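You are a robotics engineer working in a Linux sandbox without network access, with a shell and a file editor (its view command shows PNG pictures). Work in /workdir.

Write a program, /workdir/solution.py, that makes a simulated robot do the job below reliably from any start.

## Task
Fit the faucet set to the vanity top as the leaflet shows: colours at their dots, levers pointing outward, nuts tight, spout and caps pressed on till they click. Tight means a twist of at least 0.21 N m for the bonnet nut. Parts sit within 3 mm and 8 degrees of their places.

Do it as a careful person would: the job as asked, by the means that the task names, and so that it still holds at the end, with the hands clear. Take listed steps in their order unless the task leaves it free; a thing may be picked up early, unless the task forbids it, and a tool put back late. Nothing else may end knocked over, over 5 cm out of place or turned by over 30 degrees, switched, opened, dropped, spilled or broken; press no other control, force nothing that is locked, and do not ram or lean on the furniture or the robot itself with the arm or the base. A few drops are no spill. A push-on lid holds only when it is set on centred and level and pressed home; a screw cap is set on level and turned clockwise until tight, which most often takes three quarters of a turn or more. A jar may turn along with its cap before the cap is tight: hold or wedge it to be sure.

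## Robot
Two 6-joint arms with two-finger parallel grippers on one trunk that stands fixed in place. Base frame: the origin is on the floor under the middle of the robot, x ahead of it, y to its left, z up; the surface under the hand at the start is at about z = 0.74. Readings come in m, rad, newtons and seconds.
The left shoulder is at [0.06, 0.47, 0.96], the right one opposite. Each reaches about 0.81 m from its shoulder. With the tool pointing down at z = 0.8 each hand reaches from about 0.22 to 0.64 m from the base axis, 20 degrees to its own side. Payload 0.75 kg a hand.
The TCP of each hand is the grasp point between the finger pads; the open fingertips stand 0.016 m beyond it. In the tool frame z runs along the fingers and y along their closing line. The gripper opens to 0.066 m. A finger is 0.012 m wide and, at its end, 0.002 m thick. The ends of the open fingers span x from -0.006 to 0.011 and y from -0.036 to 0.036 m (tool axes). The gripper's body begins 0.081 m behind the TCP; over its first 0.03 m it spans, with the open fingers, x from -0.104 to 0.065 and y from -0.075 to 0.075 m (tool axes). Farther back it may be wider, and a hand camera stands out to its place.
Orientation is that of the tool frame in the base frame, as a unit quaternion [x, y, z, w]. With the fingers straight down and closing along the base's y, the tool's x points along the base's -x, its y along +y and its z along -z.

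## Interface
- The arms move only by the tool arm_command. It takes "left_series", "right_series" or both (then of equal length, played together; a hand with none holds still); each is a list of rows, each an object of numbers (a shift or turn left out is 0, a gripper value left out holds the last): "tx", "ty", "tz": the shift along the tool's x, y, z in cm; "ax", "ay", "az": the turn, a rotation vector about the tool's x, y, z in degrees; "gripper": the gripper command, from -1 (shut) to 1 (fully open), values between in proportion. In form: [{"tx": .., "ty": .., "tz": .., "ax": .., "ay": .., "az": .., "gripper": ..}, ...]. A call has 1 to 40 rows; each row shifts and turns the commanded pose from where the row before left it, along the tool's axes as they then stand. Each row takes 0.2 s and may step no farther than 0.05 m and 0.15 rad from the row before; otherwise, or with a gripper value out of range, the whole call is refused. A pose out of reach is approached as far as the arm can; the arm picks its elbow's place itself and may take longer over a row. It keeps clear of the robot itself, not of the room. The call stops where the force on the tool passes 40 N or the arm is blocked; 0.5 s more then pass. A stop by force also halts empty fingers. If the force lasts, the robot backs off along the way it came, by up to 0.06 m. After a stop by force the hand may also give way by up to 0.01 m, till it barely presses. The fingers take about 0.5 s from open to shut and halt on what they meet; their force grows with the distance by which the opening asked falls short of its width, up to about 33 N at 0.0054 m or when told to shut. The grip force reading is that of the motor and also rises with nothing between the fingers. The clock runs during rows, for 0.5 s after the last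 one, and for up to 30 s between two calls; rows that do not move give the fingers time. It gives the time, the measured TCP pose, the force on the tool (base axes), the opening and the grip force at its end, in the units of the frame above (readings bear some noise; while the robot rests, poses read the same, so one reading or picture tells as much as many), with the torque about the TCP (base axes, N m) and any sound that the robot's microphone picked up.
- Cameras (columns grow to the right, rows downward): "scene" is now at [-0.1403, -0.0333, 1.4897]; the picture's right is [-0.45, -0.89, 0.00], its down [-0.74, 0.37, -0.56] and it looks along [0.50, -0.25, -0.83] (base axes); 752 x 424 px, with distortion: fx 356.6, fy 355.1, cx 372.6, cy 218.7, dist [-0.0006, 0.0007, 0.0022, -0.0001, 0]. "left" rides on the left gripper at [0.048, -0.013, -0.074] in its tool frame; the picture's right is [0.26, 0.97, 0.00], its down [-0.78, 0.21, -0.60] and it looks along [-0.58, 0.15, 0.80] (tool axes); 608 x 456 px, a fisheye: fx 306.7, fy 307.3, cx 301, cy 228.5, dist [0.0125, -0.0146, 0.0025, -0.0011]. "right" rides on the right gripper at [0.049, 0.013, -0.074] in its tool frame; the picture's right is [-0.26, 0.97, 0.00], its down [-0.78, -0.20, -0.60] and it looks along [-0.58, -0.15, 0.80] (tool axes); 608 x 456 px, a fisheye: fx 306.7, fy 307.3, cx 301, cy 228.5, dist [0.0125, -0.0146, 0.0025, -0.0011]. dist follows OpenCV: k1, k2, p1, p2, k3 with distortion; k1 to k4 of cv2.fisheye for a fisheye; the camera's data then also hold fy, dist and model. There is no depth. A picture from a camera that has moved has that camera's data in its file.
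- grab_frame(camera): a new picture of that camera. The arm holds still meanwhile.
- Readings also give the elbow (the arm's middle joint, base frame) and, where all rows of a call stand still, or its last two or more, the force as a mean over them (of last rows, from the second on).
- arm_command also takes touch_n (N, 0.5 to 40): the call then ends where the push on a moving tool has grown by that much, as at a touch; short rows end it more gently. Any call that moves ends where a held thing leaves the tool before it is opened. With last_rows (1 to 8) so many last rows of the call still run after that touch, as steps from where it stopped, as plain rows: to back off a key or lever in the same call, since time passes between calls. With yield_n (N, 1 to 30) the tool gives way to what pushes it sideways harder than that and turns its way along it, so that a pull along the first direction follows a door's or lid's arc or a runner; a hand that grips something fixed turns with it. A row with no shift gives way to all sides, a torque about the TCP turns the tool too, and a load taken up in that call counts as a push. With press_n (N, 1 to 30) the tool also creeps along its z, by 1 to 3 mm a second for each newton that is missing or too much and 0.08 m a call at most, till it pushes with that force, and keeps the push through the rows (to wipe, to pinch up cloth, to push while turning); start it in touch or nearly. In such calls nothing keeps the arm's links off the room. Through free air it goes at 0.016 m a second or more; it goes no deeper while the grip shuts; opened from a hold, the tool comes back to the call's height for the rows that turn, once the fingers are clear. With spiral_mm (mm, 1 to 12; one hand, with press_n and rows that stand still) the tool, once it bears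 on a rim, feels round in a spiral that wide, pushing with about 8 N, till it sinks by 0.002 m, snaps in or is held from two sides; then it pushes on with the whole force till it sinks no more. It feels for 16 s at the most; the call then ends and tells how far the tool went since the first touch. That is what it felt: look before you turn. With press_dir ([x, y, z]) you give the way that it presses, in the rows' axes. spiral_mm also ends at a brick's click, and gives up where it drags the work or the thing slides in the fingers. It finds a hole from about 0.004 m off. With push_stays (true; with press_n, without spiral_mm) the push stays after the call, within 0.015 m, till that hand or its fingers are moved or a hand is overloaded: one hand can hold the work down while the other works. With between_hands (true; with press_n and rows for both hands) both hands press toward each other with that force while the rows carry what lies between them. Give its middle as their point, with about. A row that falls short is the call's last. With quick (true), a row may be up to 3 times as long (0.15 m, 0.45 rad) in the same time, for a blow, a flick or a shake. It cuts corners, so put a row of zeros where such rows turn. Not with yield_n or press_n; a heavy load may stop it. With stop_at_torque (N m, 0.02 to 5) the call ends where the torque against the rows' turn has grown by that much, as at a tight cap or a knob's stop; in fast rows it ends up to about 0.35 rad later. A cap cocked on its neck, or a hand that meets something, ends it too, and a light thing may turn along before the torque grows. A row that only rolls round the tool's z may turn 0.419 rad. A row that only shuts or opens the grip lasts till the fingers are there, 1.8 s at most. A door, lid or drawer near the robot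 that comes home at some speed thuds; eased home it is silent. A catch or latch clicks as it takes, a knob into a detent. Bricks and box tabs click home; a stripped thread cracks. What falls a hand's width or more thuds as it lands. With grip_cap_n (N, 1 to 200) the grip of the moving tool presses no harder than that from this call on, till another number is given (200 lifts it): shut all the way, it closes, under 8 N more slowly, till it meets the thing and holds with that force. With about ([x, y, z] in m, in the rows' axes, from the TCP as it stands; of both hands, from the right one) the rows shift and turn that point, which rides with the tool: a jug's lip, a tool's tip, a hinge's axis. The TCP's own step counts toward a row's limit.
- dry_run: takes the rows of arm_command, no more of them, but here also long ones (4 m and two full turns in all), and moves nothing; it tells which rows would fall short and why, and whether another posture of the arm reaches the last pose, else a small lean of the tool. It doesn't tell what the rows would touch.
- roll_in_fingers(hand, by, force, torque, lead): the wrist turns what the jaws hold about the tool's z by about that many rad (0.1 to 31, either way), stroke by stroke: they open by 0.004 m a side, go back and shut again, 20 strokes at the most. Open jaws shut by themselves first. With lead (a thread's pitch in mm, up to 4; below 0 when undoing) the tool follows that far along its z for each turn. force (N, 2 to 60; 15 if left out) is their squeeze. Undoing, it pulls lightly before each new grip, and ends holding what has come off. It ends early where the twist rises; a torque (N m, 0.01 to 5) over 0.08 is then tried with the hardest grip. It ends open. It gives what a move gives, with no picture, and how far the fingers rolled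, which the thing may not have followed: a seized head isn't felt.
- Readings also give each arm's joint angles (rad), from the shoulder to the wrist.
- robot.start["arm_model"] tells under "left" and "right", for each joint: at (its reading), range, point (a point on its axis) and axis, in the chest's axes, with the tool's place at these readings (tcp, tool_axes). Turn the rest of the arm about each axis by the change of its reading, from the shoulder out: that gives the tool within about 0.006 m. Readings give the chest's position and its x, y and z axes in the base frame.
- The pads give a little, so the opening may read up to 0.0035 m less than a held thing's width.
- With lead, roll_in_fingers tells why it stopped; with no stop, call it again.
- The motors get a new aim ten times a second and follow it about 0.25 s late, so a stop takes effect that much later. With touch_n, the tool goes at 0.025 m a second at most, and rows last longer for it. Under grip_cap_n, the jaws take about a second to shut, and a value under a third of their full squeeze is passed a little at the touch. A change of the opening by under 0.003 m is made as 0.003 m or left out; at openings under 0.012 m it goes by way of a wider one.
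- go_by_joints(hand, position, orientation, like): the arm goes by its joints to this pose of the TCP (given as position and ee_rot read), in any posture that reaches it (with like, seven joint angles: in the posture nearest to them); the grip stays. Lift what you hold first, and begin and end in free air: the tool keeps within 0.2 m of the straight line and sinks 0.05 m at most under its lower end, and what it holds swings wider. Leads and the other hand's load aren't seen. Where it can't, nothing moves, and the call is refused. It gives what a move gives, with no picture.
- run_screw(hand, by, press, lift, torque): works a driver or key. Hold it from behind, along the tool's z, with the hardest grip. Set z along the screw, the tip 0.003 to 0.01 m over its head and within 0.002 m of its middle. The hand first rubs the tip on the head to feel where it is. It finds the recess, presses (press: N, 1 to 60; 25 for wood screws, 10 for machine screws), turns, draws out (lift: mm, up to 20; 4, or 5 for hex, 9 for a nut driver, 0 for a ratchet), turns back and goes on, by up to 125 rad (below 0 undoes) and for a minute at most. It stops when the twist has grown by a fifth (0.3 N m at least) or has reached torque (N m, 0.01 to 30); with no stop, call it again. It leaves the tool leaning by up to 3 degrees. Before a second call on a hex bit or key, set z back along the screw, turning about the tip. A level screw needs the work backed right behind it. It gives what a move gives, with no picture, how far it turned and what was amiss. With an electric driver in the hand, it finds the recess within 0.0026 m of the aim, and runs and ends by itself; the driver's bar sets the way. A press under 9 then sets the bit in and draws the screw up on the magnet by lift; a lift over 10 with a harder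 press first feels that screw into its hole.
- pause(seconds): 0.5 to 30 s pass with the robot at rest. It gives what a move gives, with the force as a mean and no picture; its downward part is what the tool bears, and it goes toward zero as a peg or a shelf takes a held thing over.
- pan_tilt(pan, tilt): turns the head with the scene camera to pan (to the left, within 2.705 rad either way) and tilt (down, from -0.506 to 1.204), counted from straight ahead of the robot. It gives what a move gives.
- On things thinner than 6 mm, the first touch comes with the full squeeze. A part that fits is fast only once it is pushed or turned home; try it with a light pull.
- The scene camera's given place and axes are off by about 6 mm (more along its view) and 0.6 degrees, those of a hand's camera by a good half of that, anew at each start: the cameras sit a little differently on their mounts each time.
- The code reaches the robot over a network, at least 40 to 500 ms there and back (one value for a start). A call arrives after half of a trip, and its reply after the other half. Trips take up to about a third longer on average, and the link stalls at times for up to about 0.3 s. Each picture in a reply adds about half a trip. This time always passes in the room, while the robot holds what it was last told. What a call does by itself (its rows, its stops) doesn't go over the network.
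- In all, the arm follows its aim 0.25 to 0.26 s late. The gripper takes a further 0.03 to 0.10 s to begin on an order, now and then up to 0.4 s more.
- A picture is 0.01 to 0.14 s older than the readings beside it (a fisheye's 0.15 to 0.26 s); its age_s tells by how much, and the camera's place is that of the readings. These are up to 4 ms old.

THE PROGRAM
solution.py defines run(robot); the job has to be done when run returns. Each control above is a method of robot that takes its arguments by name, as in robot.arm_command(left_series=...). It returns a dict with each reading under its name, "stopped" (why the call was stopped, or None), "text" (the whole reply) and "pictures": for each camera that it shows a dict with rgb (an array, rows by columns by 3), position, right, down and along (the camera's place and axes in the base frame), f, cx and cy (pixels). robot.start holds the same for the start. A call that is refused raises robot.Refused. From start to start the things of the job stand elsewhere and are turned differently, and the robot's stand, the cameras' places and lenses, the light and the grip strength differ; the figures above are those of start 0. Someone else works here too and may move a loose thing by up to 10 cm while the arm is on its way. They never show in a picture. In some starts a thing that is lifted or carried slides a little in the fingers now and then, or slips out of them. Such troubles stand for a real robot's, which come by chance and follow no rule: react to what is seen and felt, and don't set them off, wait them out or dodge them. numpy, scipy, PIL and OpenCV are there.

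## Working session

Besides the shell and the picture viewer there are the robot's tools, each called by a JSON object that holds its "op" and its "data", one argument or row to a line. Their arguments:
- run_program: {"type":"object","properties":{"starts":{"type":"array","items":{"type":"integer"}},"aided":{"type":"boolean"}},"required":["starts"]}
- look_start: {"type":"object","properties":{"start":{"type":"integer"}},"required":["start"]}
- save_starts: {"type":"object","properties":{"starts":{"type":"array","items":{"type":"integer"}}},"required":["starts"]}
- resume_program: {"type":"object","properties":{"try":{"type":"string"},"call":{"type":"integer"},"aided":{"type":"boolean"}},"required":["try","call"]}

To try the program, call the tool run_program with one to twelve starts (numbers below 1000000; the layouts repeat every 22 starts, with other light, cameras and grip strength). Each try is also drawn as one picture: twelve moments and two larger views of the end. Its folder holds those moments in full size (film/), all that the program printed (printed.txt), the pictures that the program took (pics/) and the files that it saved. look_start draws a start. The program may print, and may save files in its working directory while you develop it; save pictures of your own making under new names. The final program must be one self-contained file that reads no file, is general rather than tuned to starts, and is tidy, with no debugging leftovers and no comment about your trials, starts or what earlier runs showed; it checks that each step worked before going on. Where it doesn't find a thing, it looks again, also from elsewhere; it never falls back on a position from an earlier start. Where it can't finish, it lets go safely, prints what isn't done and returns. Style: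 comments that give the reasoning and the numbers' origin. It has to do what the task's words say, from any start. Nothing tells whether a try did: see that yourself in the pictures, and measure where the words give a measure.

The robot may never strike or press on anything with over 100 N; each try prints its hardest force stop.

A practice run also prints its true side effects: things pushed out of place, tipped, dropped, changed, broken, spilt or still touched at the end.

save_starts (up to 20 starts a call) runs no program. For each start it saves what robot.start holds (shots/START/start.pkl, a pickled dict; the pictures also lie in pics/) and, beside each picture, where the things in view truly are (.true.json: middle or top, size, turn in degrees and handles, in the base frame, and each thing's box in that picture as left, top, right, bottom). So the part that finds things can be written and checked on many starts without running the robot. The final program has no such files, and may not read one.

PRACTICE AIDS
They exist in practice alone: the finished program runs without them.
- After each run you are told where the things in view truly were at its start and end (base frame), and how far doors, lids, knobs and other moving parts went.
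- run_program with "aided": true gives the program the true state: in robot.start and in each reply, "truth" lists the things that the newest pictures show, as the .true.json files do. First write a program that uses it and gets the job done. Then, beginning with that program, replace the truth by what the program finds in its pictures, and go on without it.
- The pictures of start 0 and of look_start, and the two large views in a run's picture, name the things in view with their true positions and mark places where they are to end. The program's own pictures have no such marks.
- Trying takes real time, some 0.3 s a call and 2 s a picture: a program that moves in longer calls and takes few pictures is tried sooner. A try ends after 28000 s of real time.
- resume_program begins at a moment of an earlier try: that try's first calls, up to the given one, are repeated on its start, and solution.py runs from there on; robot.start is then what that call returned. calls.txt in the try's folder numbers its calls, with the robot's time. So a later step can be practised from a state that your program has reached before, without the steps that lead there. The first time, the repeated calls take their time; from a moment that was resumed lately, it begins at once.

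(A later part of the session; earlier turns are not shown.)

```bash
cd /workdir; wc -l src/*.py dev/*.py; cat src/a_geom.py src/c_vision.py
```

```text
    89 src/a_geom.py
   320 src/c_vision.py
   198 src/d_shapes.py
   304 src/e_arm.py
    52 src/f_room.py
   332 src/g_world.py
   229 src/k_plan.py
   382 src/m_job.py
    15 dev/a1.py
    18 dev/a10.py
     6 dev/a11.py
    40 dev/a2.py
    29 dev/a3.py
    16 dev/a4.py
    21 dev/a5.py
    36 dev/a6.py
    31 dev/a7.py
    11 dev/a8.py
    17 dev/a9.py
    20 dev/b1.py
    38 dev/b2.py
    11 dev/b3.py
    12 dev/b4.py
     7 dev/b5.py
    31 dev/b6.py
    24 dev/b7.py
    11 dev/b8.py
     9 dev/b9.py
    58 dev/ba.py
    31 dev/base.py
    23 dev/c1.py
    17 dev/c2.py
    20 dev/c3.py
    31 dev/cam.py
    11 dev/d1.py
     7 dev/d2.py
     9 dev/d3.py
     8 dev/d4.py
    13 dev/d5.py
     9 dev/d6.py
    26 dev/d7.py
    10 dev/e1.py
    18 dev/e2.py
    12 dev/e3.py
     5 dev/e4.py
    24 dev/e5.py
     9 dev/ed.py
    19 dev/ev.py
     6 dev/f.py
    18 dev/full.py
    24 dev/g1.py
    13 dev/g2.py
    15 dev/g3.py
    18 dev/g4.py
    11 dev/g5.py
    10 dev/g6.py
    27 dev/kin.py
    66 dev/lib.py
    15 dev/mont.py
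    28 dev/rec.py
    53 dev/tr.py
     5 dev/v0.py
    37 dev/v1.py
  3015 total
import itertools
import re

import cv2
import numpy as np
from scipy.interpolate import CubicSpline
from scipy.linalg import block_diag
from scipy.spatial.transform import Rotation

MM = 0.001
DEG = np.pi / 180
EYE = np.eye(3)
X, Y, Z = EYE
ORIGIN = np.zeros(3)


# ---------------------------------------------------------------- geometry

def unit(v):
    v = np.asarray(v, float)
    return v / np.maximum(np.linalg.norm(v, axis=-1, keepdims=True), 1e-12)


def norm(v):
    return np.linalg.norm(v, axis=-1)


def turn(vector):
    """Rotation matrix of a rotation vector."""
    return cv2.Rodrigues(np.array(vector, float))[0]


def turn_of(matrix):
    return Rotation.from_matrix(matrix).as_rotvec()


def swing(a, b):
    """The shortest rotation that takes direction a to direction b."""
    axis = np.cross(a, b)
    return turn(unit(axis) * np.arctan2(norm(axis), np.dot(a, b)))


def heading(v):
    return np.arctan2(v[1], v[0])


def wrap(angle):
    return (angle + np.pi) % (2 * np.pi) - np.pi


class Pose:
    """A rigid placement; calling it carries points out of its frame."""

    def __init__(self, p=(0, 0, 0), R=EYE):
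        self.p, self.R = np.array(p, float), np.array(R, float)

    def __call__(self, points):
        return np.asarray(points, float) @ self.R.T + self.p

    def __matmul__(self, other):
        return Pose(self(other.p), self.R @ other.R)

    @property
    def inv(self):
        return Pose(-self.p @ self.R, self.R.T)

    @property
    def axis(self):
        return self.R[:, 2]

    def shifted(self, by):
        return Pose(self.p + by, self.R)

    def turned(self, R, about=None):
        about = self.p if about is None else about
        return Pose(about + R @ (self.p - about), R @ self.R)

    def nudged(self, twist):
        """Shifted by twist[:3] and turned by twist[3:], both in its own axes."""
        return self @ Pose(twist[:3], turn(twist[3:]))

    def twist_to(self, other):
        step = self.inv @ other
        return np.r_[step.p, turn_of(step.R)]


def hand_axes(yaw, tilt=0.0, lean=0.0):
    """Tool axes with the fingers down, tilted toward the heading yaw and leant to its left."""
    return turn(Z * yaw) @ turn(Y * (np.pi - tilt)) @ turn(X * -lean)
# ---------------------------------------------------------------- outlines

def circle(radius, height, angles):
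    """Points and tangents of a level circle round the z axis."""
    c, s = np.cos(angles), np.sin(angles)
    return np.c_[radius * c, radius * s, height + 0 * c], np.c_[-s, c, 0 * c]


def joined(outlines):
    return tuple(np.concatenate(column) for column in zip(*outlines))


class Lathe:
    """A solid of revolution, given by its section: (radius, height) in mm, anticlockwise.
    A point within a straight side stands for the edge of a painted band."""
    CELL = 0.2 * MM

    def __init__(self, *section):
        self.section = np.array(section, float) * MM
        self.radius, self.top = self.section.max(0)
        self.bottom = self.section[:, 1].min()
        self.sides = np.roll(self.section, -1, 0) - self.section
        self.normals = unit(self.sides[:, ::-1] * [1, -1])
        cells = np.round((self.section - [0, self.bottom]) / self.CELL).astype(np.int32) + [0, 2]
        solid = np.zeros(cells.max(0)[::-1] + 3, np.uint8)
        cv2.fillPoly(solid, [cells.astype(np.int32)], 1)
        self.solid = cv2.erode(solid, np.ones((3, 3), np.uint8)).astype(bool)

    def hides(self, points, eye):
        """Which points are behind this solid, seen from the eye."""
        size = np.hypot(self.radius, (self.top - self.bottom) / 2) + MM
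        hidden = norm(np.cross(Z * (self.top + self.bottom) / 2 - eye, unit(points - eye))) < size
        steps = np.r_[0.6:12:0.8, 12:130:1.8] * MM
        along = points[hidden, None] + unit(eye - points[hidden])[:, None] * steps[:, None]
        rows = np.clip((along[..., 2] - self.bottom) / self.CELL + 2.5, 0, len(self.solid) - 1)
        columns = np.minimum(norm(along[..., :2]) / self.CELL + 0.5, self.solid.shape[1] - 1)
        hidden[hidden] = self.solid[rows.astype(int), columns.astype(int)].any(1)
        return hidden

    def outline(self, eye, spacing):
        """Points and tangents of the rims and flanks that show as edges from the eye."""
        away, bearing = max(norm(eye[:2]), 1e-6), heading(eye)
        pieces = []
        for i, (r, h) in enumerate(self.section):
            before, after = self.normals[i - 1], self.normals[i]
            if r > 0:
                angles = np.linspace(0, 2 * np.pi, max(10, int(6.3 * r / spacing)), endpoint=False)
                sight = np.c_[away * np.cos(angles) - r, np.full(len(angles), eye[2] - h)]
                front, back = sight @ before > 0, sight @ after > 0
                # A bend of under 40 degrees shows only where it is the silhouette.
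                shown = front != back if np.cos(40 * DEG) < before @ after < 1 - 1e-9 else front | back
                pieces.append(circle(r, h, angles[shown] + bearing))
            if abs(after[0]) > 0.05 and r + self.sides[i, 0] / 2 > 0:
                grazing = (r - after[1] * (eye[2] - h) / after[0]) / away
                for angle in np.arccos(grazing) * np.array([1, -1]) if abs(grazing) < 1 else ():
                    plane = np.array([[np.cos(angle + bearing), np.sin(angle + bearing), 0], Z])
                    start, side = self.section[i] @ plane, self.sides[i] @ plane
                    count = round(norm(np.cross(side, unit(eye - start))) / spacing)
                    shares = (np.arange(count)[:, None] + 0.5) / max(count, 1)
                    pieces.append((start + shares * side, np.tile(unit(side), (count, 1))))
        points, tangents = joined(pieces)
        shown = ~self.hides(points, eye)
        return points[shown], tangents[shown]

    def hull(self):
        angles = np.arange(16) * np.pi / 8
        return np.concatenate([circle(r, h, angles)[0] for r, h in self.section])


class Wire:
    """Fixed edges: points with their tangents."""

    def __init__(self, *pieces):
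        self.points, self.tangents = joined(pieces)

    def outline(self, eye, spacing):
        return self.points, self.tangents

    def hull(self):
        return self.points


def line(a, b, count):
    return np.linspace(a, b, count), np.tile(unit(np.subtract(b, a)), (count, 1))


class Slab:
    """A flat top with rounded edges, which show sharply only on the sides away from the eye."""

    def __init__(self, corners):
        self.sides = list(zip(corners, np.roll(corners, -1, 0)))

    def hull(self):
        return np.array([corner * [1, 1, level] for corner, _ in self.sides for level in (0, 1)])

    def outline(self, eye, spacing):
        return joined(line(0.95 * a + 0.05 * b, 0.05 * a + 0.95 * b, 20)
                      for a, b in self.sides if np.cross(unit(b - a), eye - a)[2] > 0.01)


class Tube:
    """An oval bar that is bent in the xz plane, given by points of its middle line:
    (x, z, half its thickness, half its width) in mm."""

    def __init__(self, *knots):
        knots = np.array(knots, float) * MM
        way = np.r_[0, np.cumsum(norm(np.diff(knots[:, :2], axis=0)))]
        x, z, thick, wide = CubicSpline(way, knots)(np.arange(0, way[-1], 0.15 * MM)).T
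        self.middle, self.radii = np.c_[x, 0 * x, z], np.c_[thick, wide, thick]

    def hides(self, points, eye):
        rays, middle = unit(points - eye), self.middle[::20] - eye
        along = rays @ middle.T
        inside = (self.radii[::20].min(1) - 0.5 * MM) ** 2 - (norm(middle) ** 2 - along ** 2)
        return ((inside > 0) & (along - np.sqrt(abs(inside)) < norm(points - eye)[:, None])).any(1)

    def outline(self, eye, spacing):
        across = unit(np.cross(np.gradient(self.middle, axis=0), eye - self.middle))
        pieces = []
        for side in (1, -1):
            flank = self.middle + side * self.radii * unit(self.radii * across)
            # Where a bend is seen end-on, a short stretch of it makes a long stretch of outline.
            way = np.cumsum(norm(np.gradient(unit(flank - eye), axis=0))) * norm(eye)
            chosen = np.unique(way // (1.5 * spacing), return_index=True)[1]
            chosen = chosen[~self.hides(flank[chosen], eye)]
            pieces.append((flank[chosen], unit(np.cross(across, eye - flank))[chosen]))
        return joined(pieces)

    def hull(self):
        stations = np.linspace(0, len(self.middle) - 1, 10).astype(int)
        return np.concatenate([self.middle[stations] + way * self.radii[stations] for way in (*EYE, *-EYE)])


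class Group:
    """Shapes, each with its offset; the solids among them hide the rest."""

    def __init__(self, *members):
        self.members = [(shape, np.array(offset, float)) for shape, offset in members]

    def outline(self, eye, spacing):
        pieces = []
        for index, (shape, offset) in enumerate(self.members):
            points, tangents = shape.outline(eye - offset, spacing)
            points = points + offset
            for other, (solid, place) in enumerate(self.members):
                if other != index and hasattr(solid, 'hides'):
                    shown = ~solid.hides(points - place, eye - place)
                    points, tangents = points[shown], tangents[shown]
            pieces.append((points, tangents))
        return joined(pieces)

    def hides(self, points, eye):
        return np.any([solid.hides(points - place, eye - place)
                       for solid, place in self.members if hasattr(solid, 'hides')], 0)

    def hull(self):
        return np.concatenate([shape.hull() + offset for shape, offset in self.members])


class Exposed:
    """What shows of a shape that is sunk in up to some height and stands among other solids,
    which are given with their poses in its frame."""

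    def __init__(self, shape, height, solids=()):
        self.shape, self.height, self.solids = shape, height, solids

    def outline(self, eye, spacing):
        points, tangents = self.shape.outline(eye, spacing)
        shown = points[:, 2] > self.height
        for solid, pose in self.solids:
            shown[shown] = ~solid.hides(pose.inv(points[shown]), pose.inv(eye))
        return points[shown], tangents[shown]


# ---------------------------------------------------------------- pictures

class Match:
    """A shape laid over a picture: its pose, the share of its outline that lies on edges,
    the share that is in view, and the information (inverse covariance) on its twist."""

    def __init__(self, pose, score=0.0, seen=0.0, information=np.zeros((6, 6))):
        self.pose, self.score, self.seen, self.information = pose, score, seen, information


class View:
    """A picture of a hand's fisheye, with the pose of the camera."""

    def __init__(self, picture, camera=None):
        self.camera = camera
        self.focal = np.array([picture['f'], picture['fy']])
        self.centre = np.array([picture['cx'], picture['cy']])
        self.angles = np.linspace(0, 1.5, 400)
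        self.radii = self.angles * np.polyval(np.r_[picture['dist'][::-1], 1], self.angles ** 2)
        # Blur mixes light, not grey values, so edges lie true in the squared picture.
        light = cv2.GaussianBlur(picture['rgb'].astype(np.float32) ** 2, (0, 0), 0.7)
        self.rgb = np.sqrt(light).astype(np.uint8)
        # Brightness and two colour differences; colour counts more, as shadows don't change it.
        mixed = light @ np.float32([[1 / 3, 1 / 3, 1 / 3], [0.8, 0, -0.8], [-0.5, 1, -0.5]]).T
        to_grey = 0.5 / np.sqrt(cv2.GaussianBlur(mixed[..., 0], (0, 0), 5) + 400)[..., None]
        # The slopes are in 32nds of a grey value per pixel.
        self.slopes = [np.int16(cv2.Scharr(mixed, -1, *order) * to_grey) for order in ((1, 0), (0, 1))]
        self.grain = max(20, float(np.median(norm(self.slopes[0][20:200:2, 100:500:2]))))
        self.clear = np.zeros(self.rgb.shape[:2], np.uint8)
        cv2.circle(self.clear, tuple(self.centre.astype(int)), 332, 1, -1)   # the lens's image circle
        self.clear[:3] = self.clear[-3:] = self.clear[:, :3] = self.clear[:, -3:] = 0

    @property
    def pose(self):
        return self.camera

    def project(self, points):
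        local = self.pose.inv(points)
        angle = np.arctan2(norm(local[..., :2]), local[..., 2])
        radius = np.interp(angle, self.angles, self.radii)
        return self.centre + self.focal * unit(local[..., :2]) * radius[..., None]

    def rays(self, pixels):
        flat = (np.asarray(pixels, float) - self.centre) / self.focal
        angle = np.interp(norm(flat), self.radii, self.angles)[..., None]
        return np.concatenate([unit(flat) * np.sin(angle), np.cos(angle)], -1) @ self.pose.R.T

    def on_level(self, pixels, height):
        rays = self.rays(pixels)
        return self.pose.p + rays * (height - self.pose.p[2]) / np.minimum(rays[..., 2:], -1e-3)

    @staticmethod
    def sample(image, pixels, how=cv2.INTER_LINEAR):
        flat = np.asarray(pixels, np.float32).reshape(-1, 2)
        count = len(flat)
        flat = np.resize(flat, (count // 1000 + 1, 1000, 2))   # remap takes no very long rows
        values = cv2.remap(image, flat, None, how).reshape(-1, *image.shape[2:])
        return values[:count].reshape(*pixels.shape[:-1], *image.shape[2:])

    def shows(self, pixels):
        return self.sample(self.clear, pixels, cv2.INTER_NEAREST) > 0

    def cover(self, points, margin=3):
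        """Marks what lies behind the convex hull of these points as not seen."""
        hull = cv2.convexHull(np.round(self.project(points)).astype(np.int32))
        cv2.fillConvexPoly(self.clear, hull, 0)
        cv2.polylines(self.clear, [hull], True, 0, 2 * margin)

    def outline(self, shape, pose, pixels_apart=2.5):
        """The shape's edge points (in its own frame), their pixels and the normals there."""
        eye = pose.inv(self.pose.p)
        points, tangents = shape.outline(eye, pixels_apart * norm(eye) / self.focal[0])
        pixels = self.project(pose(points))
        along = unit(self.project(pose(points + 0.1 * MM * tangents)) - pixels)
        return points, pixels, along[:, ::-1] * [1, -1]

    def contrast(self, pixels, normals):
        """How steeply the picture changes across an edge, less how it changes along it."""
        dx, dy = (self.sample(slope, pixels) for slope in self.slopes)
        nx, ny = normals[..., :1].astype(np.float32), normals[..., 1:].astype(np.float32)
        across = norm(dx * nx + dy * ny)
        return across, np.maximum(across - norm(dx * ny - dy * nx), 0)

    def edgeness(self, contrast):
        """From 0 for grain to 1 for a clear edge, so that no glint outweighs a whole rim."""
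        return contrast ** 2 / (contrast ** 2 + (2.5 * self.grain) ** 2)

    def tally(self, shape, pose, shifts):
        """For each shift of the shape, how many points of its outline lie on edges, and out of how many."""
        points, _, normals = self.outline(shape, pose, 3.5)
        if not len(points):
            return np.zeros(len(shifts)), np.ones(len(shifts))
        every = max(1, len(points) // 120)
        pixels = self.project(pose(points[::every]) + shifts[:, None])
        shown = self.shows(pixels)
        edges = self.edgeness(self.contrast(pixels, normals[::every])[1]) * shown
        return edges.sum(1), shown.sum(1) + 0.2 * shown.shape[1] + 1

    def slide(self, shape, pose, shifts):
        return pose.shifted(shifts[np.divide(*self.tally(shape, pose, shifts)).argmax()])

    def fit(self, shape, pose, doubt, prior=None, reaches=(3, 2, 1.5, 1.2)):
        """Pulls the outline onto the nearest edges. The doubt is the covariance of the twist
        from the prior pose; the reaches tell how many pixels each round searches."""
        prior, stiffness = prior or pose, np.linalg.inv(doubt)
        for reach in reaches:
            points, pixels, normals = self.outline(shape, pose)
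            shown = self.shows(pixels)
            if shown.sum() < 8:
                return Match(pose)
            points, pixels, normals = points[shown], pixels[shown], normals[shown]
            steps = np.arange(-np.ceil(2 * reach), np.ceil(2 * reach) + 0.1, 0.5)
            across, contrast = self.contrast(pixels[:, None] + steps[:, None] * normals[:, None],
                                             normals[:, None])
            low, mid, high = across[:, :-4], across[:, 2:-2], across[:, 4:]
            peak = (mid >= across[:, 1:-3]) & (mid > across[:, 3:-1])
            offsets = steps[2:-2] + np.clip((high - low) / np.maximum(4 * mid - 2 * low - 2 * high, 1e-6),
                                            -0.5, 0.5)
            strength = peak * self.edgeness(contrast[:, 2:-2])
            appeal = strength * np.sqrt(mid) * np.exp(-0.5 * (offsets / reach) ** 2)
            best = np.arange(len(points)), appeal.argmax(1)
            offsets, strength = offsets[best], strength[best]
            weights = strength / (1 + (2 * offsets / reach) ** 2)
            slopes = np.transpose([((self.project(pose.nudged(step)(points)) - pixels) * normals).sum(1)
                                   for step in np.eye(6) * 1e-5]) / 1e-5
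            # Neighbouring edge points share their errors, so each counts as good to a pixel only.
            information = slopes.T @ (slopes * weights[:, None])
            pull = slopes.T @ (weights * offsets) + stiffness @ pose.twist_to(prior)
            twist = np.linalg.solve(information + stiffness, pull)
            pose = pose.nudged(twist)
        score = np.mean(strength * np.exp(-0.5 * (offsets - slopes @ twist) ** 2))
        return Match(pose, score, shown.mean(), information)


def grid(reach, step, u=X, v=Y):
    """Shifts that fill a disc in the plane of u and v."""
    ticks = np.arange(-int(reach / step), int(reach / step) + 1) * step
    a, b = (m.ravel() for m in np.meshgrid(ticks, ticks))
    inside = np.hypot(a, b) <= reach
    return a[inside, None] * u + b[inside, None] * v


def spread(level, height, tilt=1e-5, yaw=1e-5, axes=EYE):
    """The covariance of a twist in the given axes, from its standard deviations."""
    root = np.diag([level, level, height, tilt, tilt, yaw]) @ block_diag(axes, axes)
    return root.T @ root
```

```bash
cd /workdir; cat src/d_shapes.py src/e_arm.py
```

```text
# ---------------------------------------------------------------- the things of the job

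TABLE = 0.74
DECK = TABLE + 85 * MM
TIGHT = 0.21   # N m

# Places on the vanity top. Its frame has the origin at the foot of the spout's shank,
# x toward the back and y to the left.
SHANK = ORIGIN
VALVES = np.array([(0, 101.6, 0), (0, -101.6, 0)]) * MM
DOTS = np.array([(-11, 152.3, 0), (-11, -152.3, 0)]) * MM
GUIDE = np.array([39, 0, 0]) * MM
DRAIN = np.array([-118.5, 0, -50]) * MM
CORNERS = np.array([(51.8, 210.4, -2.5), (-228, 210.4, -2.5), (-228, -210.4, -2.5), (51.8, -210.4, -2.5)]) * MM


def box(xs, ys, zs):
    return np.array(list(itertools.product(xs, ys, zs))) * MM


def oblong(length, width, height):
    return box((length / 2, -length / 2), (width / 2, -width / 2), [height])[[0, 2, 3, 1]]


def disc(radius, count):
    return circle(radius * MM, 0, np.arange(count) * 2 * np.pi / count)


def stub(bore, radius, height):
    return Lathe((bore, 0), (17.5, 0), (17.5, 2), (radius, 2), (radius, height), (bore, height))


DECK_MARKS = [(Slab(CORNERS), SHANK), (Wire(disc(8, 16)), DOTS[0]), (Wire(disc(8, 16)), DOTS[1])]
VANITY = Group(*DECK_MARKS, (Wire(disc(27, 36), disc(15.6, 24)), DRAIN), (stub(4.7, 7.75, 44), SHANK),
               (stub(8.8, 12, 28), VALVES[0]), (stub(8.8, 12, 28), VALVES[1]),
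               (Lathe((5.5, 0), (6.7, 0), (6.7, 30), (5.5, 30)), GUIDE))

RIMS = [box(xs, ys, [0]) for xs, ys in (((-66, 52), (-210, 210)), ((-228, -171), (-210, 210)),
                                        ((-228, 52), (108, 210)), ((-228, 52), (-210, -108)))]
BASIN = box((-171, -66), (-108, 108), [-50])
# The leaflet is an A3 sheet that leans back on a prop. The robot's stand overhangs the table.
SHEET = np.array([(-66, 208, 2), (66, 208, 268), (66, -208, 268), (-66, -208, 2)]) * MM
LEAFLET = np.r_[box((-85, 100), (-220, 220), [0]), box((50, 80), (-220, 220), [280])]
STAND = box((-300, 178), (-625, 625), (740, 860))

# Classes of colour. Odd is whatever differs from the ground round it.
CLOTH, BLACK, GREY, WHITE, WOOD, BRASS, RED, BLUE, ODD = (1 << bit for bit in range(9))


def band(radius, height):
    return disc(radius, 12)[0] + Z * height * MM


OVER = (1e-6, 0, 1)   # upside down


class Kind:
    """A sort of part. Its origin is on its axis, at its foot. The looks are pairs of colours and
    of the points on and beside it that have them. It falls with one of some directions down."""

    def __init__(self, name, shape, looks=(), falls=(), round_=True, holds=()):
        self.name, self.shape, self.falls, self.round, self.holds = name, shape, falls, round_, holds
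        self.looks = [*looks] + [(kind.looks[-1][0], seat(kind.looks[-1][1])) for kind, seat, _ in holds]
        self.points = shape.hull()
        self.top = self.points[:, 2].max()
        self.middle = (self.points.min(0) + self.points.max(0)) / 2

    def resting(self, down, yaw):
        """Its pose on level ground, with its middle over the origin."""
        R = turn(Z * yaw) @ swing(unit(down), -Z)
        return Pose(-np.r_[R[:2] @ self.middle, (self.points @ R[2]).min()], R)

    def postures(self, downs, step):
        return [self.resting(down, yaw * DEG) for down in downs
                for yaw in range(0, 1 if self.round and norm(down[:2]) < 0.1 else 360, step)]


# The sections are measured in close-ups of the parts.
CARTRIDGE_SHAPE = Lathe((0, 0), (8.2, 0), (8.2, 7), (8.2, 22.8), (10.5, 22.8), (10.5, 26.2), (6.5, 26.2),
                        (6.5, 31.7), (6.5, 44), (4.45, 45.3), (4.45, 71.1), (3.2, 73), (0, 73))
CAP_SHAPE = Lathe((4.8, 0), (9.05, 0), (9.05, 10.5), (7.15, 13.5), (0, 13.5), (0, 9), (4.8, 9))
CARTRIDGES = [Kind(f'{name} cartridge', CARTRIDGE_SHAPE, [(colour, band(3, 38))], [(1, 0, 0.12), (1, 0, -0.1)])
              for name, colour in (('red', RED), ('blue', BLUE))]
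CAPS = [Kind(f'{name} cap', CAP_SHAPE, [(colour, band(4, 9)), (CLOTH, band(20, 0))], [X, OVER])
        for name, colour in (('red', RED), ('blue', BLUE))]
NUT = Kind('bonnet nut', Lathe((12.5, 0), (16.1, 0), (16.1, 17.6), (7, 17.9), (7, 16), (12.5, 16)),
           [(BRASS, band(11, 15)), (CLOTH, band(28, 0))], [X, OVER])
RING = Kind('base ring', Lathe((18.3, 0), (26.55, 0), (26.55, 7.4), (18.3, 7.4)),
            [(BLACK, band(22.5, 6)), (CLOTH, band(8, 0)), (CLOTH, band(36, 0))])
SLEEVE = Kind('seal sleeve', Lathe((8.8, 0), (12.1, 0), (12.1, 17), (8.8, 17)),
              [(WHITE, band(10.5, 15)), (CLOTH, band(24, 0))], [X])
BELL = Kind('handle bell', Lathe((22, 0), (25.6, 0), (25.6, 8.9), (23.7, 11), (21.6, 16), (20.2, 28), (17.6, 35),
                                 (13.6, 40), (11.9, 44), (11.9, 46), (6.9, 46), (6.9, 41), (17, 28)),
            [(GREY | WHITE, band(9.5, 45)), (BLACK | CLOTH, band(2, 45)), (CLOTH, band(38, 0))],
            [(1, 0, 0.29), OVER])
STOPPER = Kind('drain stopper', Lathe((0, 0), (15, 0), (15, 19.5), (6.8, 19.5), (6.8, 30.4), (17.5, 30.4),
                                      (17.5, 33.7), (19.2, 33.7), (19.2, 41.5), (16.6, 44.9), (0, 44.9)),
               [(GREY | WHITE, band(13, 45)), (GREY | WHITE, band(2, 45)), (CLOTH, band(38, 0))],
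               [(1, 0, -0.12), OVER])
PIN = Kind('lift pin', Lathe((0, 0), (2.5, 0), (2.5, 73.9), (6.5, 73.9), (6.5, 86), (4.5, 88), (0, 88)),
           [(GREY | WHITE, band(2, 81))], [(1, 0, -0.055)])
LEVER = Kind('lever', Group((Lathe((4.8, 0), (11.85, 0), (11.85, 14.5), (11.05, 16), (4.8, 16)), ORIGIN),
                            (Tube((12, 9.6, 5.4, 5.5), (30, 10.3, 4.9, 5.1), (50, 10.8, 4.3, 5.7),
                                  (68, 8.6, 4.2, 6.5)), ORIGIN)),
             [(GREY | WHITE, band(8, 15)), (GREY | WHITE, box(range(20, 70, 5), [0], [12]))],
             [(0.085, 1, 0), (0.085, -1, 0), OVER], round_=False)
SPOUT = Kind('spout', Group((Lathe((0, 0), (25.1, 0), (25.1, 7.5), (21.7, 11), (19.6, 16), (17.1, 35), (14.5, 60),
                                   (13.8, 83), (9, 90), (4, 93), (0, 93.5)), ORIGIN),
                            (Tube((0, 83, 13.8, 13.8), (7.6, 107.5, 13.4, 13.4), (27.5, 122.6, 13, 13),
                                  (51.6, 125.4, 12.5, 12.5), (74.3, 116.5, 12.1, 12.1), (89.1, 96.2, 11.7, 11.7)),
                             ORIGIN)),
             [(GREY | WHITE, box(range(25, 70, 5), [0], [126]))], [(0.04, 1, 0.11), (0.04, -1, 0.11)], round_=False)
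# The holders: which parts come on them, where, and how deep their holes or high their pegs are.
BLOCK = Kind('drilled block', Slab(oblong(180, 60, 28)), [(WOOD, box(range(-80, 81, 20), (-22, 22), [27]))],
             round_=False, holds=[(kind, Pose((x * MM, 0, 5.7 * MM)), 22 * MM)
                                  for kind, x in ((CARTRIDGES[0], -60), (PIN, 0), (CARTRIDGES[1], 60))])
BOARD = Kind('peg board', Slab(oblong(190, 140, 17.5)), [(WOOD, box(range(-84, 85, 21), (-60, 0, 60), [18]))],
             round_=False, holds=[(LEVER, Pose(np.array([-70, y, 18]) * MM), 20 * MM) for y in (-40, 40)]
             + [(SPOUT, Pose(np.array([60, 40, 18]) * MM, turn(-Z * np.pi / 2)), 40 * MM)])
INVENTORY = {BOARD: 1, BLOCK: 1, CAPS[0]: 1, CAPS[1]: 1, NUT: 2, RING: 3, BELL: 2, STOPPER: 1, SLEEVE: 1}

OPEN = 66 * MM
HARDEST = 200   # the grip cap that leaves the full squeeze


class Grip:
    """How a round stretch of a part is gripped: at what height and width (mm), with what squeeze
    (N), how far beyond the TCP (mm), and at which angles of the hand to the part (degrees).
    A rough grip only serves to set the part down elsewhere."""

    def __init__(self, height, width, force, depth, cost=0.0, rough=False, aside=0.0, axis=Z, play=16,
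                 yaws=(0,), tilts=range(-48, 49, 8), leans=(0,)):
        self.point, self.axis, self.width, self.force = np.array([aside, 0, height]) * MM, axis, width * MM, force
        self.pad, self.gape = np.array([4, 0, depth]) * MM, min((width + play) * MM, OPEN)
        self.cost, self.rough = cost, rough
        self.angles = np.array(list(itertools.product(yaws, tilts, leans))) * DEG

    def grasp(self, *angles):
        """The hand's pose in the frame of the part."""
        R = hand_axes(*angles)
        return Pose(self.point - R @ self.pad, R)

    def grasps(self, kind):
        """All grasps in which the part keeps short of the hand's body."""
        grasps = (self.grasp(*angles) for angles in self.angles)
        return [grasp for grasp in grasps if grasp.inv(kind.points)[:, 2].min() > -62 * MM]


def both(*angles):
    return [*angles] + [-angle for angle in angles]


def makeshifts(width, force, upper, lower):
    """Grips with the very tips: near the top of a part that lies or is hemmed in, and near the
    foot of one that is upside down."""
    return [Grip(upper, width, force, 13.5, cost=1.5),
            Grip(upper, width, force, 12.5, cost=4, rough=True, play=10, tilts=range(-40, 41, 10), leans=both(9, 18)),
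            Grip(lower, width, force, 13, cost=4, rough=True, tilts=both(124, 135, 146))]


# The squeeze is no harder than the weight asks for: hard fingers flick away what slips from
# them. Ring and sleeve are rubber and have to stay round. The spout hangs from its neck.
NUT_GRIP = Grip(10, 32.2, 10, 9)
HANDLE = dict(aside=26, axis=X, play=11, yaws=(0, 180), tilts=(-16, 0, 16))
GRIPS = {**dict.fromkeys(CARTRIDGES, [Grip(39, 13, 14, 10), Grip(38, 13, 14, 12.5, cost=1, tilts=both(32, 40, 48, 56))]),
         NUT: [NUT_GRIP, *makeshifts(32.2, 10, 12, 8)],
         RING: [Grip(4.5, 52.8, 3, 13), Grip(4.5, 8.2, 5, 13, cost=4, rough=True, aside=22.4, yaws=both(90), play=10,
                                             leans=(0, -12, 12))],
         SLEEVE: [Grip(11, 24.2, 6, 12), *makeshifts(24.2, 6, 11, 6)],
         BELL: [Grip(22, 42.5, 14, 10), *makeshifts(42.5, 14, 24, 22)[:2], makeshifts(51, 14, 5, 5)[2]],
         LEVER: [Grip(9, 23.6, 20, 11, yaws=(0, 180, *both(15, 30, 150, 165))),
                 Grip(10.3, 11, 25, 12, leans=both(20, 28), **HANDLE),
                 Grip(10.3, 11, 25, 14, cost=4, rough=True, leans=both(40, 50), **HANDLE),
                 makeshifts(23.6, 20, 9, 7)[2]],
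         **dict.fromkeys(CAPS, [Grip(8, 18, 8, 12), *makeshifts(18, 8, 8, 5)]),
         STOPPER: [Grip(38, 38, 12, 12), *makeshifts(38, 12, 38, 38)[:2], makeshifts(30, 14, 10, 10)[2]],
         PIN: [Grip(80, 13, 12, 9), Grip(80, 13, 12, 13.5, cost=1, tilts=both(32, 40, 48, 56))],
         SPOUT: [Grip(108, 27, HARDEST, 2, aside=8, yaws=(0, 180)),
                 Grip(72, 28.5, HARDEST, 9, cost=4, yaws=both(90), tilts=both(32, 40, 48))]}
# Slender parts would topple if set down, so they change hands: the giver's grips and the taker's.
ASLANT = (-56, -48, -40, 48, 56, 64, 70)
RELAYS = {PIN: ([Grip(40, 4.9, 12, 7, tilts=ASLANT), Grip(45, 4.9, 12, 14, cost=1, tilts=ASLANT)], GRIPS[PIN][:1]),
          **dict.fromkeys(CARTRIDGES, ([Grip(37, 13, 14, 9, tilts=ASLANT), Grip(37, 13, 14, 12.5, cost=1, tilts=ASLANT)],
                                       [Grip(64, 8.8, 20, 9, tilts=range(-8, 49, 8))]))}


class Fit:
    """Heights (mm) of a part's foot over its place: when it is home, when it is only set on,
    when the close fit begins, and when it is clear of all that stands there."""

    def __init__(self, *heights):
        self.home, self.rest, self.gate, self.clear = np.array(heights) * MM


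FITS = {**dict.fromkeys(CARTRIDGES, Fit(5.5, 5.5, 28, 28)), NUT: Fit(19, 24, 35, 79), RING: Fit(0, 0, 3, 79),
        SLEEVE: Fit(4.5, 4.5, 44, 44), BELL: Fit(8, 8, 10, 79), LEVER: Fit(54, 54, 79, 79),
        **dict.fromkeys(CAPS, Fit(70.3, 71.5, 79, 79)), STOPPER: Fit(-27.5, -27.5, 0, 0), PIN: Fit(0, 0, 30, 30),
        SPOUT: Fit(7, 12, 44, 44)}
# ---------------------------------------------------------------- arms

class Trouble(Exception):
    """A step didn't work; it may be tried again."""


class Astray(Trouble):
    """A part has to be looked for, round the place where it last was."""

    def __init__(self, part, place, why):
        super().__init__(f'the {part.kind.name} {why}')
        self.part, self.place = part, place


ROW = 0.2   # seconds
# The joints act as springs with friction. How far each gives (rad per N m), and the torque at
# which it starts to move backward and forward, are measured in free air.
GIVE = np.array([0.008, 0.0064, 0.0052, 0.012, 0.012, 0.03])
FRICTION = np.array([[-0.3, -1.9, -1.35, -0.08, -0.3, -0.04], [0.3, 1.15, 1.35, 0.08, 0.3, 0.04]])
BEARING = GIVE * FRICTION[1] * [0, 1, 0, 0, 0, 0]   # the lead with which the hand is about to sink
PITCHING = np.array([0, 1, 1, 0, 1, 0], bool)   # the joints whose torque stands out from the noise
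# How far the true arm may differ from its model: six joint zeros, two link lengths, and the
# twists of its foot and of its hand.
ARM_DOUBT = block_diag(np.diag(np.repeat([0.7, 2.2], 3) * DEG) ** 2, np.eye(2) * (2 * MM) ** 2,
                       spread(6 * MM, 2 * MM, 0.3 * DEG), spread(1 * MM, 1.5 * MM, 0.3 * DEG))
# Silhouette edges of a finger and corners of its blade and root, in mm in the tool frame with y
# counted from its gripping face; triangulated from the hand cameras at several openings.
FINGER_EDGES = (((-0.5, 0.0, 17.5), (-22.8, 6.1, -44.5), 24), ((9.0, 0.3, 16.1), (3.6, 0.1, 15.8), 6),
                ((8.7, 2.7, 15.9), (16.4, 18.4, -22.0), 24))
FINGER_BLADE = np.array([(11, 0, 16), (1.5, 0, 16), (10, 2.5, 16), (22, 5.5, -38), (20, 24.5, -37),
                         (-25, 6.6, -51), (-25, 25, -51)]) * MM
FINGER_ROOT = np.array([(x, y, z) for y in (6.5, 25) for x, z in
                        ((22, -39), (27, -43), (28, -49), (21, -59), (20, -81), (-20, -81), (-25, -53))]) * MM


def fingers(points, opening):
    return [(points + Y * opening / 2) * [1, side, 1] for side in (1, -1)]


def about_y(angle):
    c, s = np.cos(angle), np.sin(angle)
    return np.array([[c, 0, s], [0, 1, 0], [-s, 0, c]])


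def about_z(angle):
    c, s = np.cos(angle), np.sin(angle)
    return np.array([[c, -s, 0], [s, c, 0], [0, 0, 1]])


class Chain:
    """Kinematics of a turning foot, shoulder, elbow and three-axis wrist, with their errors."""

    def __init__(self, shoulder, lengths, crook, errors):
        self.zeros = errors[:6]
        self.upper, self.fore = lengths[:2] + errors[6:8]
        self.crook = crook
        self.foot = Pose(shoulder).nudged(errors[8:14])
        self.hand = Pose(Z * lengths[2]).nudged(errors[14:20])
        self.from_foot, self.from_hand = self.foot.inv, self.hand.inv

    def pose(self, joints):
        q = joints + self.zeros
        plane = about_z(q[0])
        forearm = plane @ about_y(q[1] + q[2])
        wrist = plane @ about_y(q[1] + self.crook)[:, 2] * self.upper + forearm[:, 2] * self.fore
        return self.foot @ Pose(wrist, forearm @ about_z(q[3]) @ about_y(q[4]) @ about_z(q[5])) @ self.hand

    def joints(self, pose, like=np.zeros(6)):
        """The elbow-up joint angles for a tool pose, or None if it is too far. Of the wrist's two
        ways to bend, it takes the one that is more like the given posture."""
        wrist = self.from_foot @ pose @ self.from_hand
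        far = norm(wrist.p)
        if not 0.12 < far < self.upper + self.fore:
            return None
        slope = np.arccos(wrist.p[2] / far)
        upper = slope - np.arccos((far ** 2 + self.upper ** 2 - self.fore ** 2) / (2 * far * self.upper))
        fore = slope + np.arccos((far ** 2 + self.fore ** 2 - self.upper ** 2) / (2 * far * self.fore))
        R = (about_z(heading(wrist.p)) @ about_y(fore)).T @ wrist.R
        way = 1 if np.cos(heading(R[:, 2]) - like[3]) > 0 else -1
        return np.array([heading(wrist.p), upper - self.crook, fore - upper + self.crook, heading(way * R[:, 2]),
                         way * np.arccos(np.clip(R[2, 2], -1, 1)), heading(way * R[2] * [-1, 1, 0])]) - self.zeros

    def jacobian(self, joints, point=(0, 0, 0)):
        """Shift of a point of the tool and turn of the tool, per turn of each joint."""
        here = self.pose(joints)
        moved = [self.pose(joints + step) for step in np.eye(6) * 1e-5]
        return np.transpose([np.r_[m(point) - here(point), turn_of(m.R @ here.R.T)] for m in moved]) / 1e-5


def camera_of(picture):
    axes = Rotation.from_matrix(np.c_[picture['right'], picture['down'], picture['along']])
    return Pose(picture['position'], axes.as_matrix())


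class Arm:
    """One arm with its hand and camera. Poses are true ones, as far as calibration knows them."""

    def __init__(self, robot, side):
        self.robot, self.side = robot, side
        model = robot.start['arm_model'][side]
        self.signs = np.ones(6) if side == 'right' else np.array([-1, 1, 1, -1, 1, -1])
        self.limits = np.delete(model['range'], 2, 0).T
        shoulder, elbow, wrist = np.array(model['point'])[[1, 3, 5]]
        self.shoulder = shoulder + robot.start['chest position']
        outward = about_z(self.signs[0] * model['at'][0])[:, 0]
        crook = np.arctan2((elbow - shoulder) @ outward, (elbow - shoulder)[2]) - model['at'][1]
        self.build = self.shoulder, norm([elbow - shoulder, wrist - elbow, model['tcp'] - wrist]), crook
        self.errors = np.zeros(len(ARM_DOUBT))
        self.nominal = self.chain = Chain(*self.build, self.errors)
        self.drift = np.zeros(6)   # the way each joint was last driven, or 0 if that isn't known
        self.load = self.held = self.grip = None   # the part in hand, its pose there, and the grip on it
        self.clicked = False
        self.read(robot.start)
        self.mount = self.read_mount = self.pose.inv @ camera_of(robot.start['pictures'][side])

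    def read(self, reply):
        self.reply = reply
        reading = {key[len(self.side) + 1:]: value for key, value in reply.items() if key.startswith(self.side)}
        # The joints and the turn read to about 0.6 mrad, the position to 0.08 mm: all are merged.
        q = np.delete(reading['joint angles'], 2) * self.signs
        pose, weights = self.nominal.pose(q), np.repeat([0.6 / 0.08, 1], 3)
        off = np.r_[reading['position'] - pose.p, turn_of(Rotation.from_quat(reading['ee_rot']).as_matrix() @ pose.R.T)]
        slopes = self.nominal.jacobian(q) * weights[:, None]
        self.q = q + np.linalg.solve(slopes.T @ slopes + np.eye(6), slopes.T @ (off * weights))
        self.force = np.array(reading.get('mean force', reading['force']))
        self.torque, self.opening = np.array(reading['ft_torque']), reading['gripper_width']
        self.clicked |= bool(re.search('heard:.*(snap|click)', reply['text']))

    @property
    def pose(self):
        return self.chain.pose(self.q)

    def bearing(self, point):
        return heading(np.asarray(point) - self.shoulder)

    def reach(self, pose, margin=0.0, like=np.zeros(6)):
        """Joint angles for the pose, if it keeps this far (rad) from stops and singular postures."""
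        q = self.chain.joints(pose, like)
        if q is None or q[2] < self.chain.crook + 0.1 + 2 * margin or abs(q[4]) < 0.1 + margin:
            return None
        return q if np.all((q > self.limits[0] + 0.03 + margin) & (q < self.limits[1] - 0.03 - margin)) else None

    def effort(self):
        """What each motor exerts beyond gravity. The force reading is reckoned from just that."""
        axes = self.nominal.jacobian(self.q, self.nominal.from_hand.p)
        felt = -np.r_[self.force @ axes[:3, :3], self.torque @ axes[3:, 3:]]
        return np.where(PITCHING, felt, 0.7 * self.drift * FRICTION[1])

    def aim(self):
        """Where the motors aim. Against an obstacle they stiffen to over twice their free rate."""
        effort = self.effort()
        free = np.clip(effort, *1.7 * FRICTION)
        return self.q + GIVE * (free + 0.4 * (effort - free))

    def push(self):
        """How hard the shoulder bears down at the hand, beyond its own friction."""
        return (self.effort()[1] - FRICTION[1, 1]) / norm((self.pose.p - self.shoulder)[:2])

    def free_push(self):
        """The push as it reads while the hand sinks freely. It reads less as long as the shoulder rests."""
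        return np.clip(self.push(), 0.5, 2)

    def send(self, rows, **options):
        for first in range(0, len(rows), 40):
            series = {self.side + '_series': rows[first:first + 40]}
            self.read(self.robot.arm_command(**series, **options))
            if self.load and (self.opening < self.grip.width / 2 or 'left the tool' in self.reply['text']):
                raise Astray(self.load, self.pose.p, 'slipped out of the fingers')
            if self.reply['stopped']:
                break
        return self.reply['stopped']

    def drive(self, aims, rest=2, **options):
        """Takes the motors' aim through these joint angles; the first is where it stands now."""
        poses = [self.nominal.pose(aim) for aim in aims]
        rows = []
        for a, b in zip(poses, poses[1:]):
            twist = a.twist_to(b)
            count = int(max(norm(twist[:3]) / 0.048, norm(twist[3:]) / 0.145)) + 1
            for i in range(count):
                step = np.r_[twist[:3] @ turn(twist[3:] * i / count) * 100, twist[3:] / DEG] / count
                rows.append(dict(zip(('tx', 'ty', 'tz', 'ax', 'ay', 'az'), step.tolist())))
        stopped = self.send(rows + [{'tz': 0.0}] * rest, **options)
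        if stopped and not options:
            raise Trouble(f'the {self.side} hand was stopped: {stopped}')
        return stopped

    def follow(self, path, steady=False, **options):
        """Takes the joints along a path, each aim leading by what that joint's friction needs.
        In a steady move, a joint that goes on as before is taken to have its lead already."""
        effort, last, aims = np.clip(self.effort(), *1.7 * FRICTION), self.q, [self.aim()]
        kept = (aims[0] - last - GIVE * effort) * steady
        for q in path:
            way = np.sign(q - last) * (np.abs(q - last) > 0.0007)
            starts = (way != 0) & ((way != self.drift) | (not steady))
            effort = np.where(starts, np.where(way > 0, FRICTION[1], FRICTION[0]) * (0.7 if steady else 1), effort)
            last, self.drift = np.where(way, q, last), np.where(way, way, self.drift)
            aims.append(last + GIVE * effort + kept)
        return self.drive(aims, **options)

    def line(self, start, goal, speed):
        """Joint angles, a row apart, along a straight line."""
        twist = start.twist_to(goal)
        count = int(max(norm(twist[:3]) / (ROW * speed), norm(twist[3:]) / 0.1)) + 1
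        path = [self.reach(start.nudged(twist * (i + 1) / count), like=self.q) for i in range(count)]
        if any(q is None for q in path):
            raise Trouble(f'the {self.side} hand cannot reach')
        return path

    def sweep(self, start, end, speed=0.17):
        """Joint angles, a row apart, with all joints turning evenly."""
        places = [self.chain.pose(q).p for q in np.linspace(start, end, 5)]
        count = int(max(norm(np.diff(places, axis=0)).sum() / (ROW * speed), norm((end - start)[3:]) / 0.125)) + 2
        return list(np.linspace(start, end, count)[1:])

    def move(self, goal, speed=0.08, **options):
        return self.follow(self.line(self.pose, goal, speed), **options)

    def veer(self, aside, point):
        """The turn of the joints that shifts a point of the tool aside. That is left to the
        wrist, which has far less friction than shoulder and elbow."""
        slopes = self.chain.jacobian(self.q, point)[:2] * [0, 0, 0, 1, 1, 0]
        return np.linalg.solve(slopes.T @ slopes + 0.003 * np.eye(6), slopes.T @ aside[:2])

    def inch(self, step, aside, point):
        path = self.line(self.pose, self.pose.shifted(step), 0.015)
        self.follow(path + self.veer(aside, point), steady=True)

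    def bear(self, more, aside, point):
        """Adds so many newtons to a plumb push at a point of the tool. Aiming lower instead
        would tip the hand, as the wrist would go on while the shoulder is held up."""
        aim, levers = self.aim(), self.chain.jacobian(self.q, point)[2]
        self.drive([aim, aim - 0.6 * GIVE * levers * more + self.veer(aside, point)], rest=1)

    def ease(self, goal, point):
        """Comes down to the goal from above, so that the friction stays the same, and steers a
        point of the tool onto its place."""
        for above in (12 * MM, 9 * MM):
            off = goal(point) - self.pose(point)
            if norm(off[:2]) > 2.5 * MM or off[2] < -above - 6 * MM or norm(self.pose.twist_to(goal)[3:]) > 1.2 * DEG:
                self.move(goal.shifted(Z * above))
        for _ in range(8):
            off = goal(point) - self.pose(point)
            trace('ease', self, off)
            if off[2] > -1 * MM or self.push() > 7:
                break
            self.inch(Z * max(off[2], -4 * MM), 0.7 * off, point)

    def relax(self):
        """Takes the strain out of the joints, so that the hand won't jump when it lets go."""
        self.drive([self.aim(), self.q + BEARING / 2])

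    def open(self, opening=OPEN):
        self.send([{'gripper': float(min(2 * opening / OPEN - 1, 1))}] + [{'tz': 0.0}] * 2)

    def shut(self, force):
        self.send([{'gripper': -1.0}] + [{'tz': 0.0}] * 3, grip_cap_n=float(force))

    def nudge(self, change):
        self.errors = self.errors + change
        self.chain = Chain(*self.build, self.errors)

    def snap(self):
        picture = self.robot.grab_frame(camera=self.side)['pictures'][self.side]
        return picture, self.nominal.joints(camera_of(picture) @ self.read_mount.inv, self.q), self.opening

    def find_mount(self, snaps):
        """Finds how the camera sits from where the fingers show. In the mean of several pictures
        they alone stay sharp."""
        picture, _, opening = snaps[0]
        mean = np.sqrt(np.mean([snap[0]['rgb'].astype(np.float32) ** 2 for snap in snaps], 0))
        view = View({**picture, 'rgb': mean}, self.mount)
        view.grain = 100
        edges = Wire(*[line(*ends, count) for a, b, count in FINGER_EDGES
                       for ends in fingers(np.array([a, b]) * MM, opening)])
        match = view.fit(edges, Pose(), spread(3 * MM, 3 * MM, 0.2 * DEG, 0.2 * DEG),
                         reaches=(20, 14, 10, 6, 4, 2, 1.5, 1.2))
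        if match.score < 0.6:
            raise Trouble(f'the {self.side} camera does not show the fingers')
        self.mount = match.pose.inv @ self.mount

    def look(self):
        return HandView(self, *self.snap())


class HandView(View):
    """A picture with the fingers masked, whose pose keeps up with the arm's calibration."""

    def __init__(self, arm, picture, q, opening):
        super().__init__(picture)
        self.arm, self.q, self.opening = arm, q, opening
        self.chain = self.colours = None
        for corners in fingers(FINGER_BLADE, opening) + fingers(FINGER_ROOT, opening):
            self.cover(self.hand(corners))

    @property
    def hand(self):
        return self.arm.chain.pose(self.q)

    @property
    def pose(self):
        if self.chain is not self.arm.chain:
            self.chain, self.camera = self.arm.chain, self.hand @ self.arm.mount
        return self.camera
```

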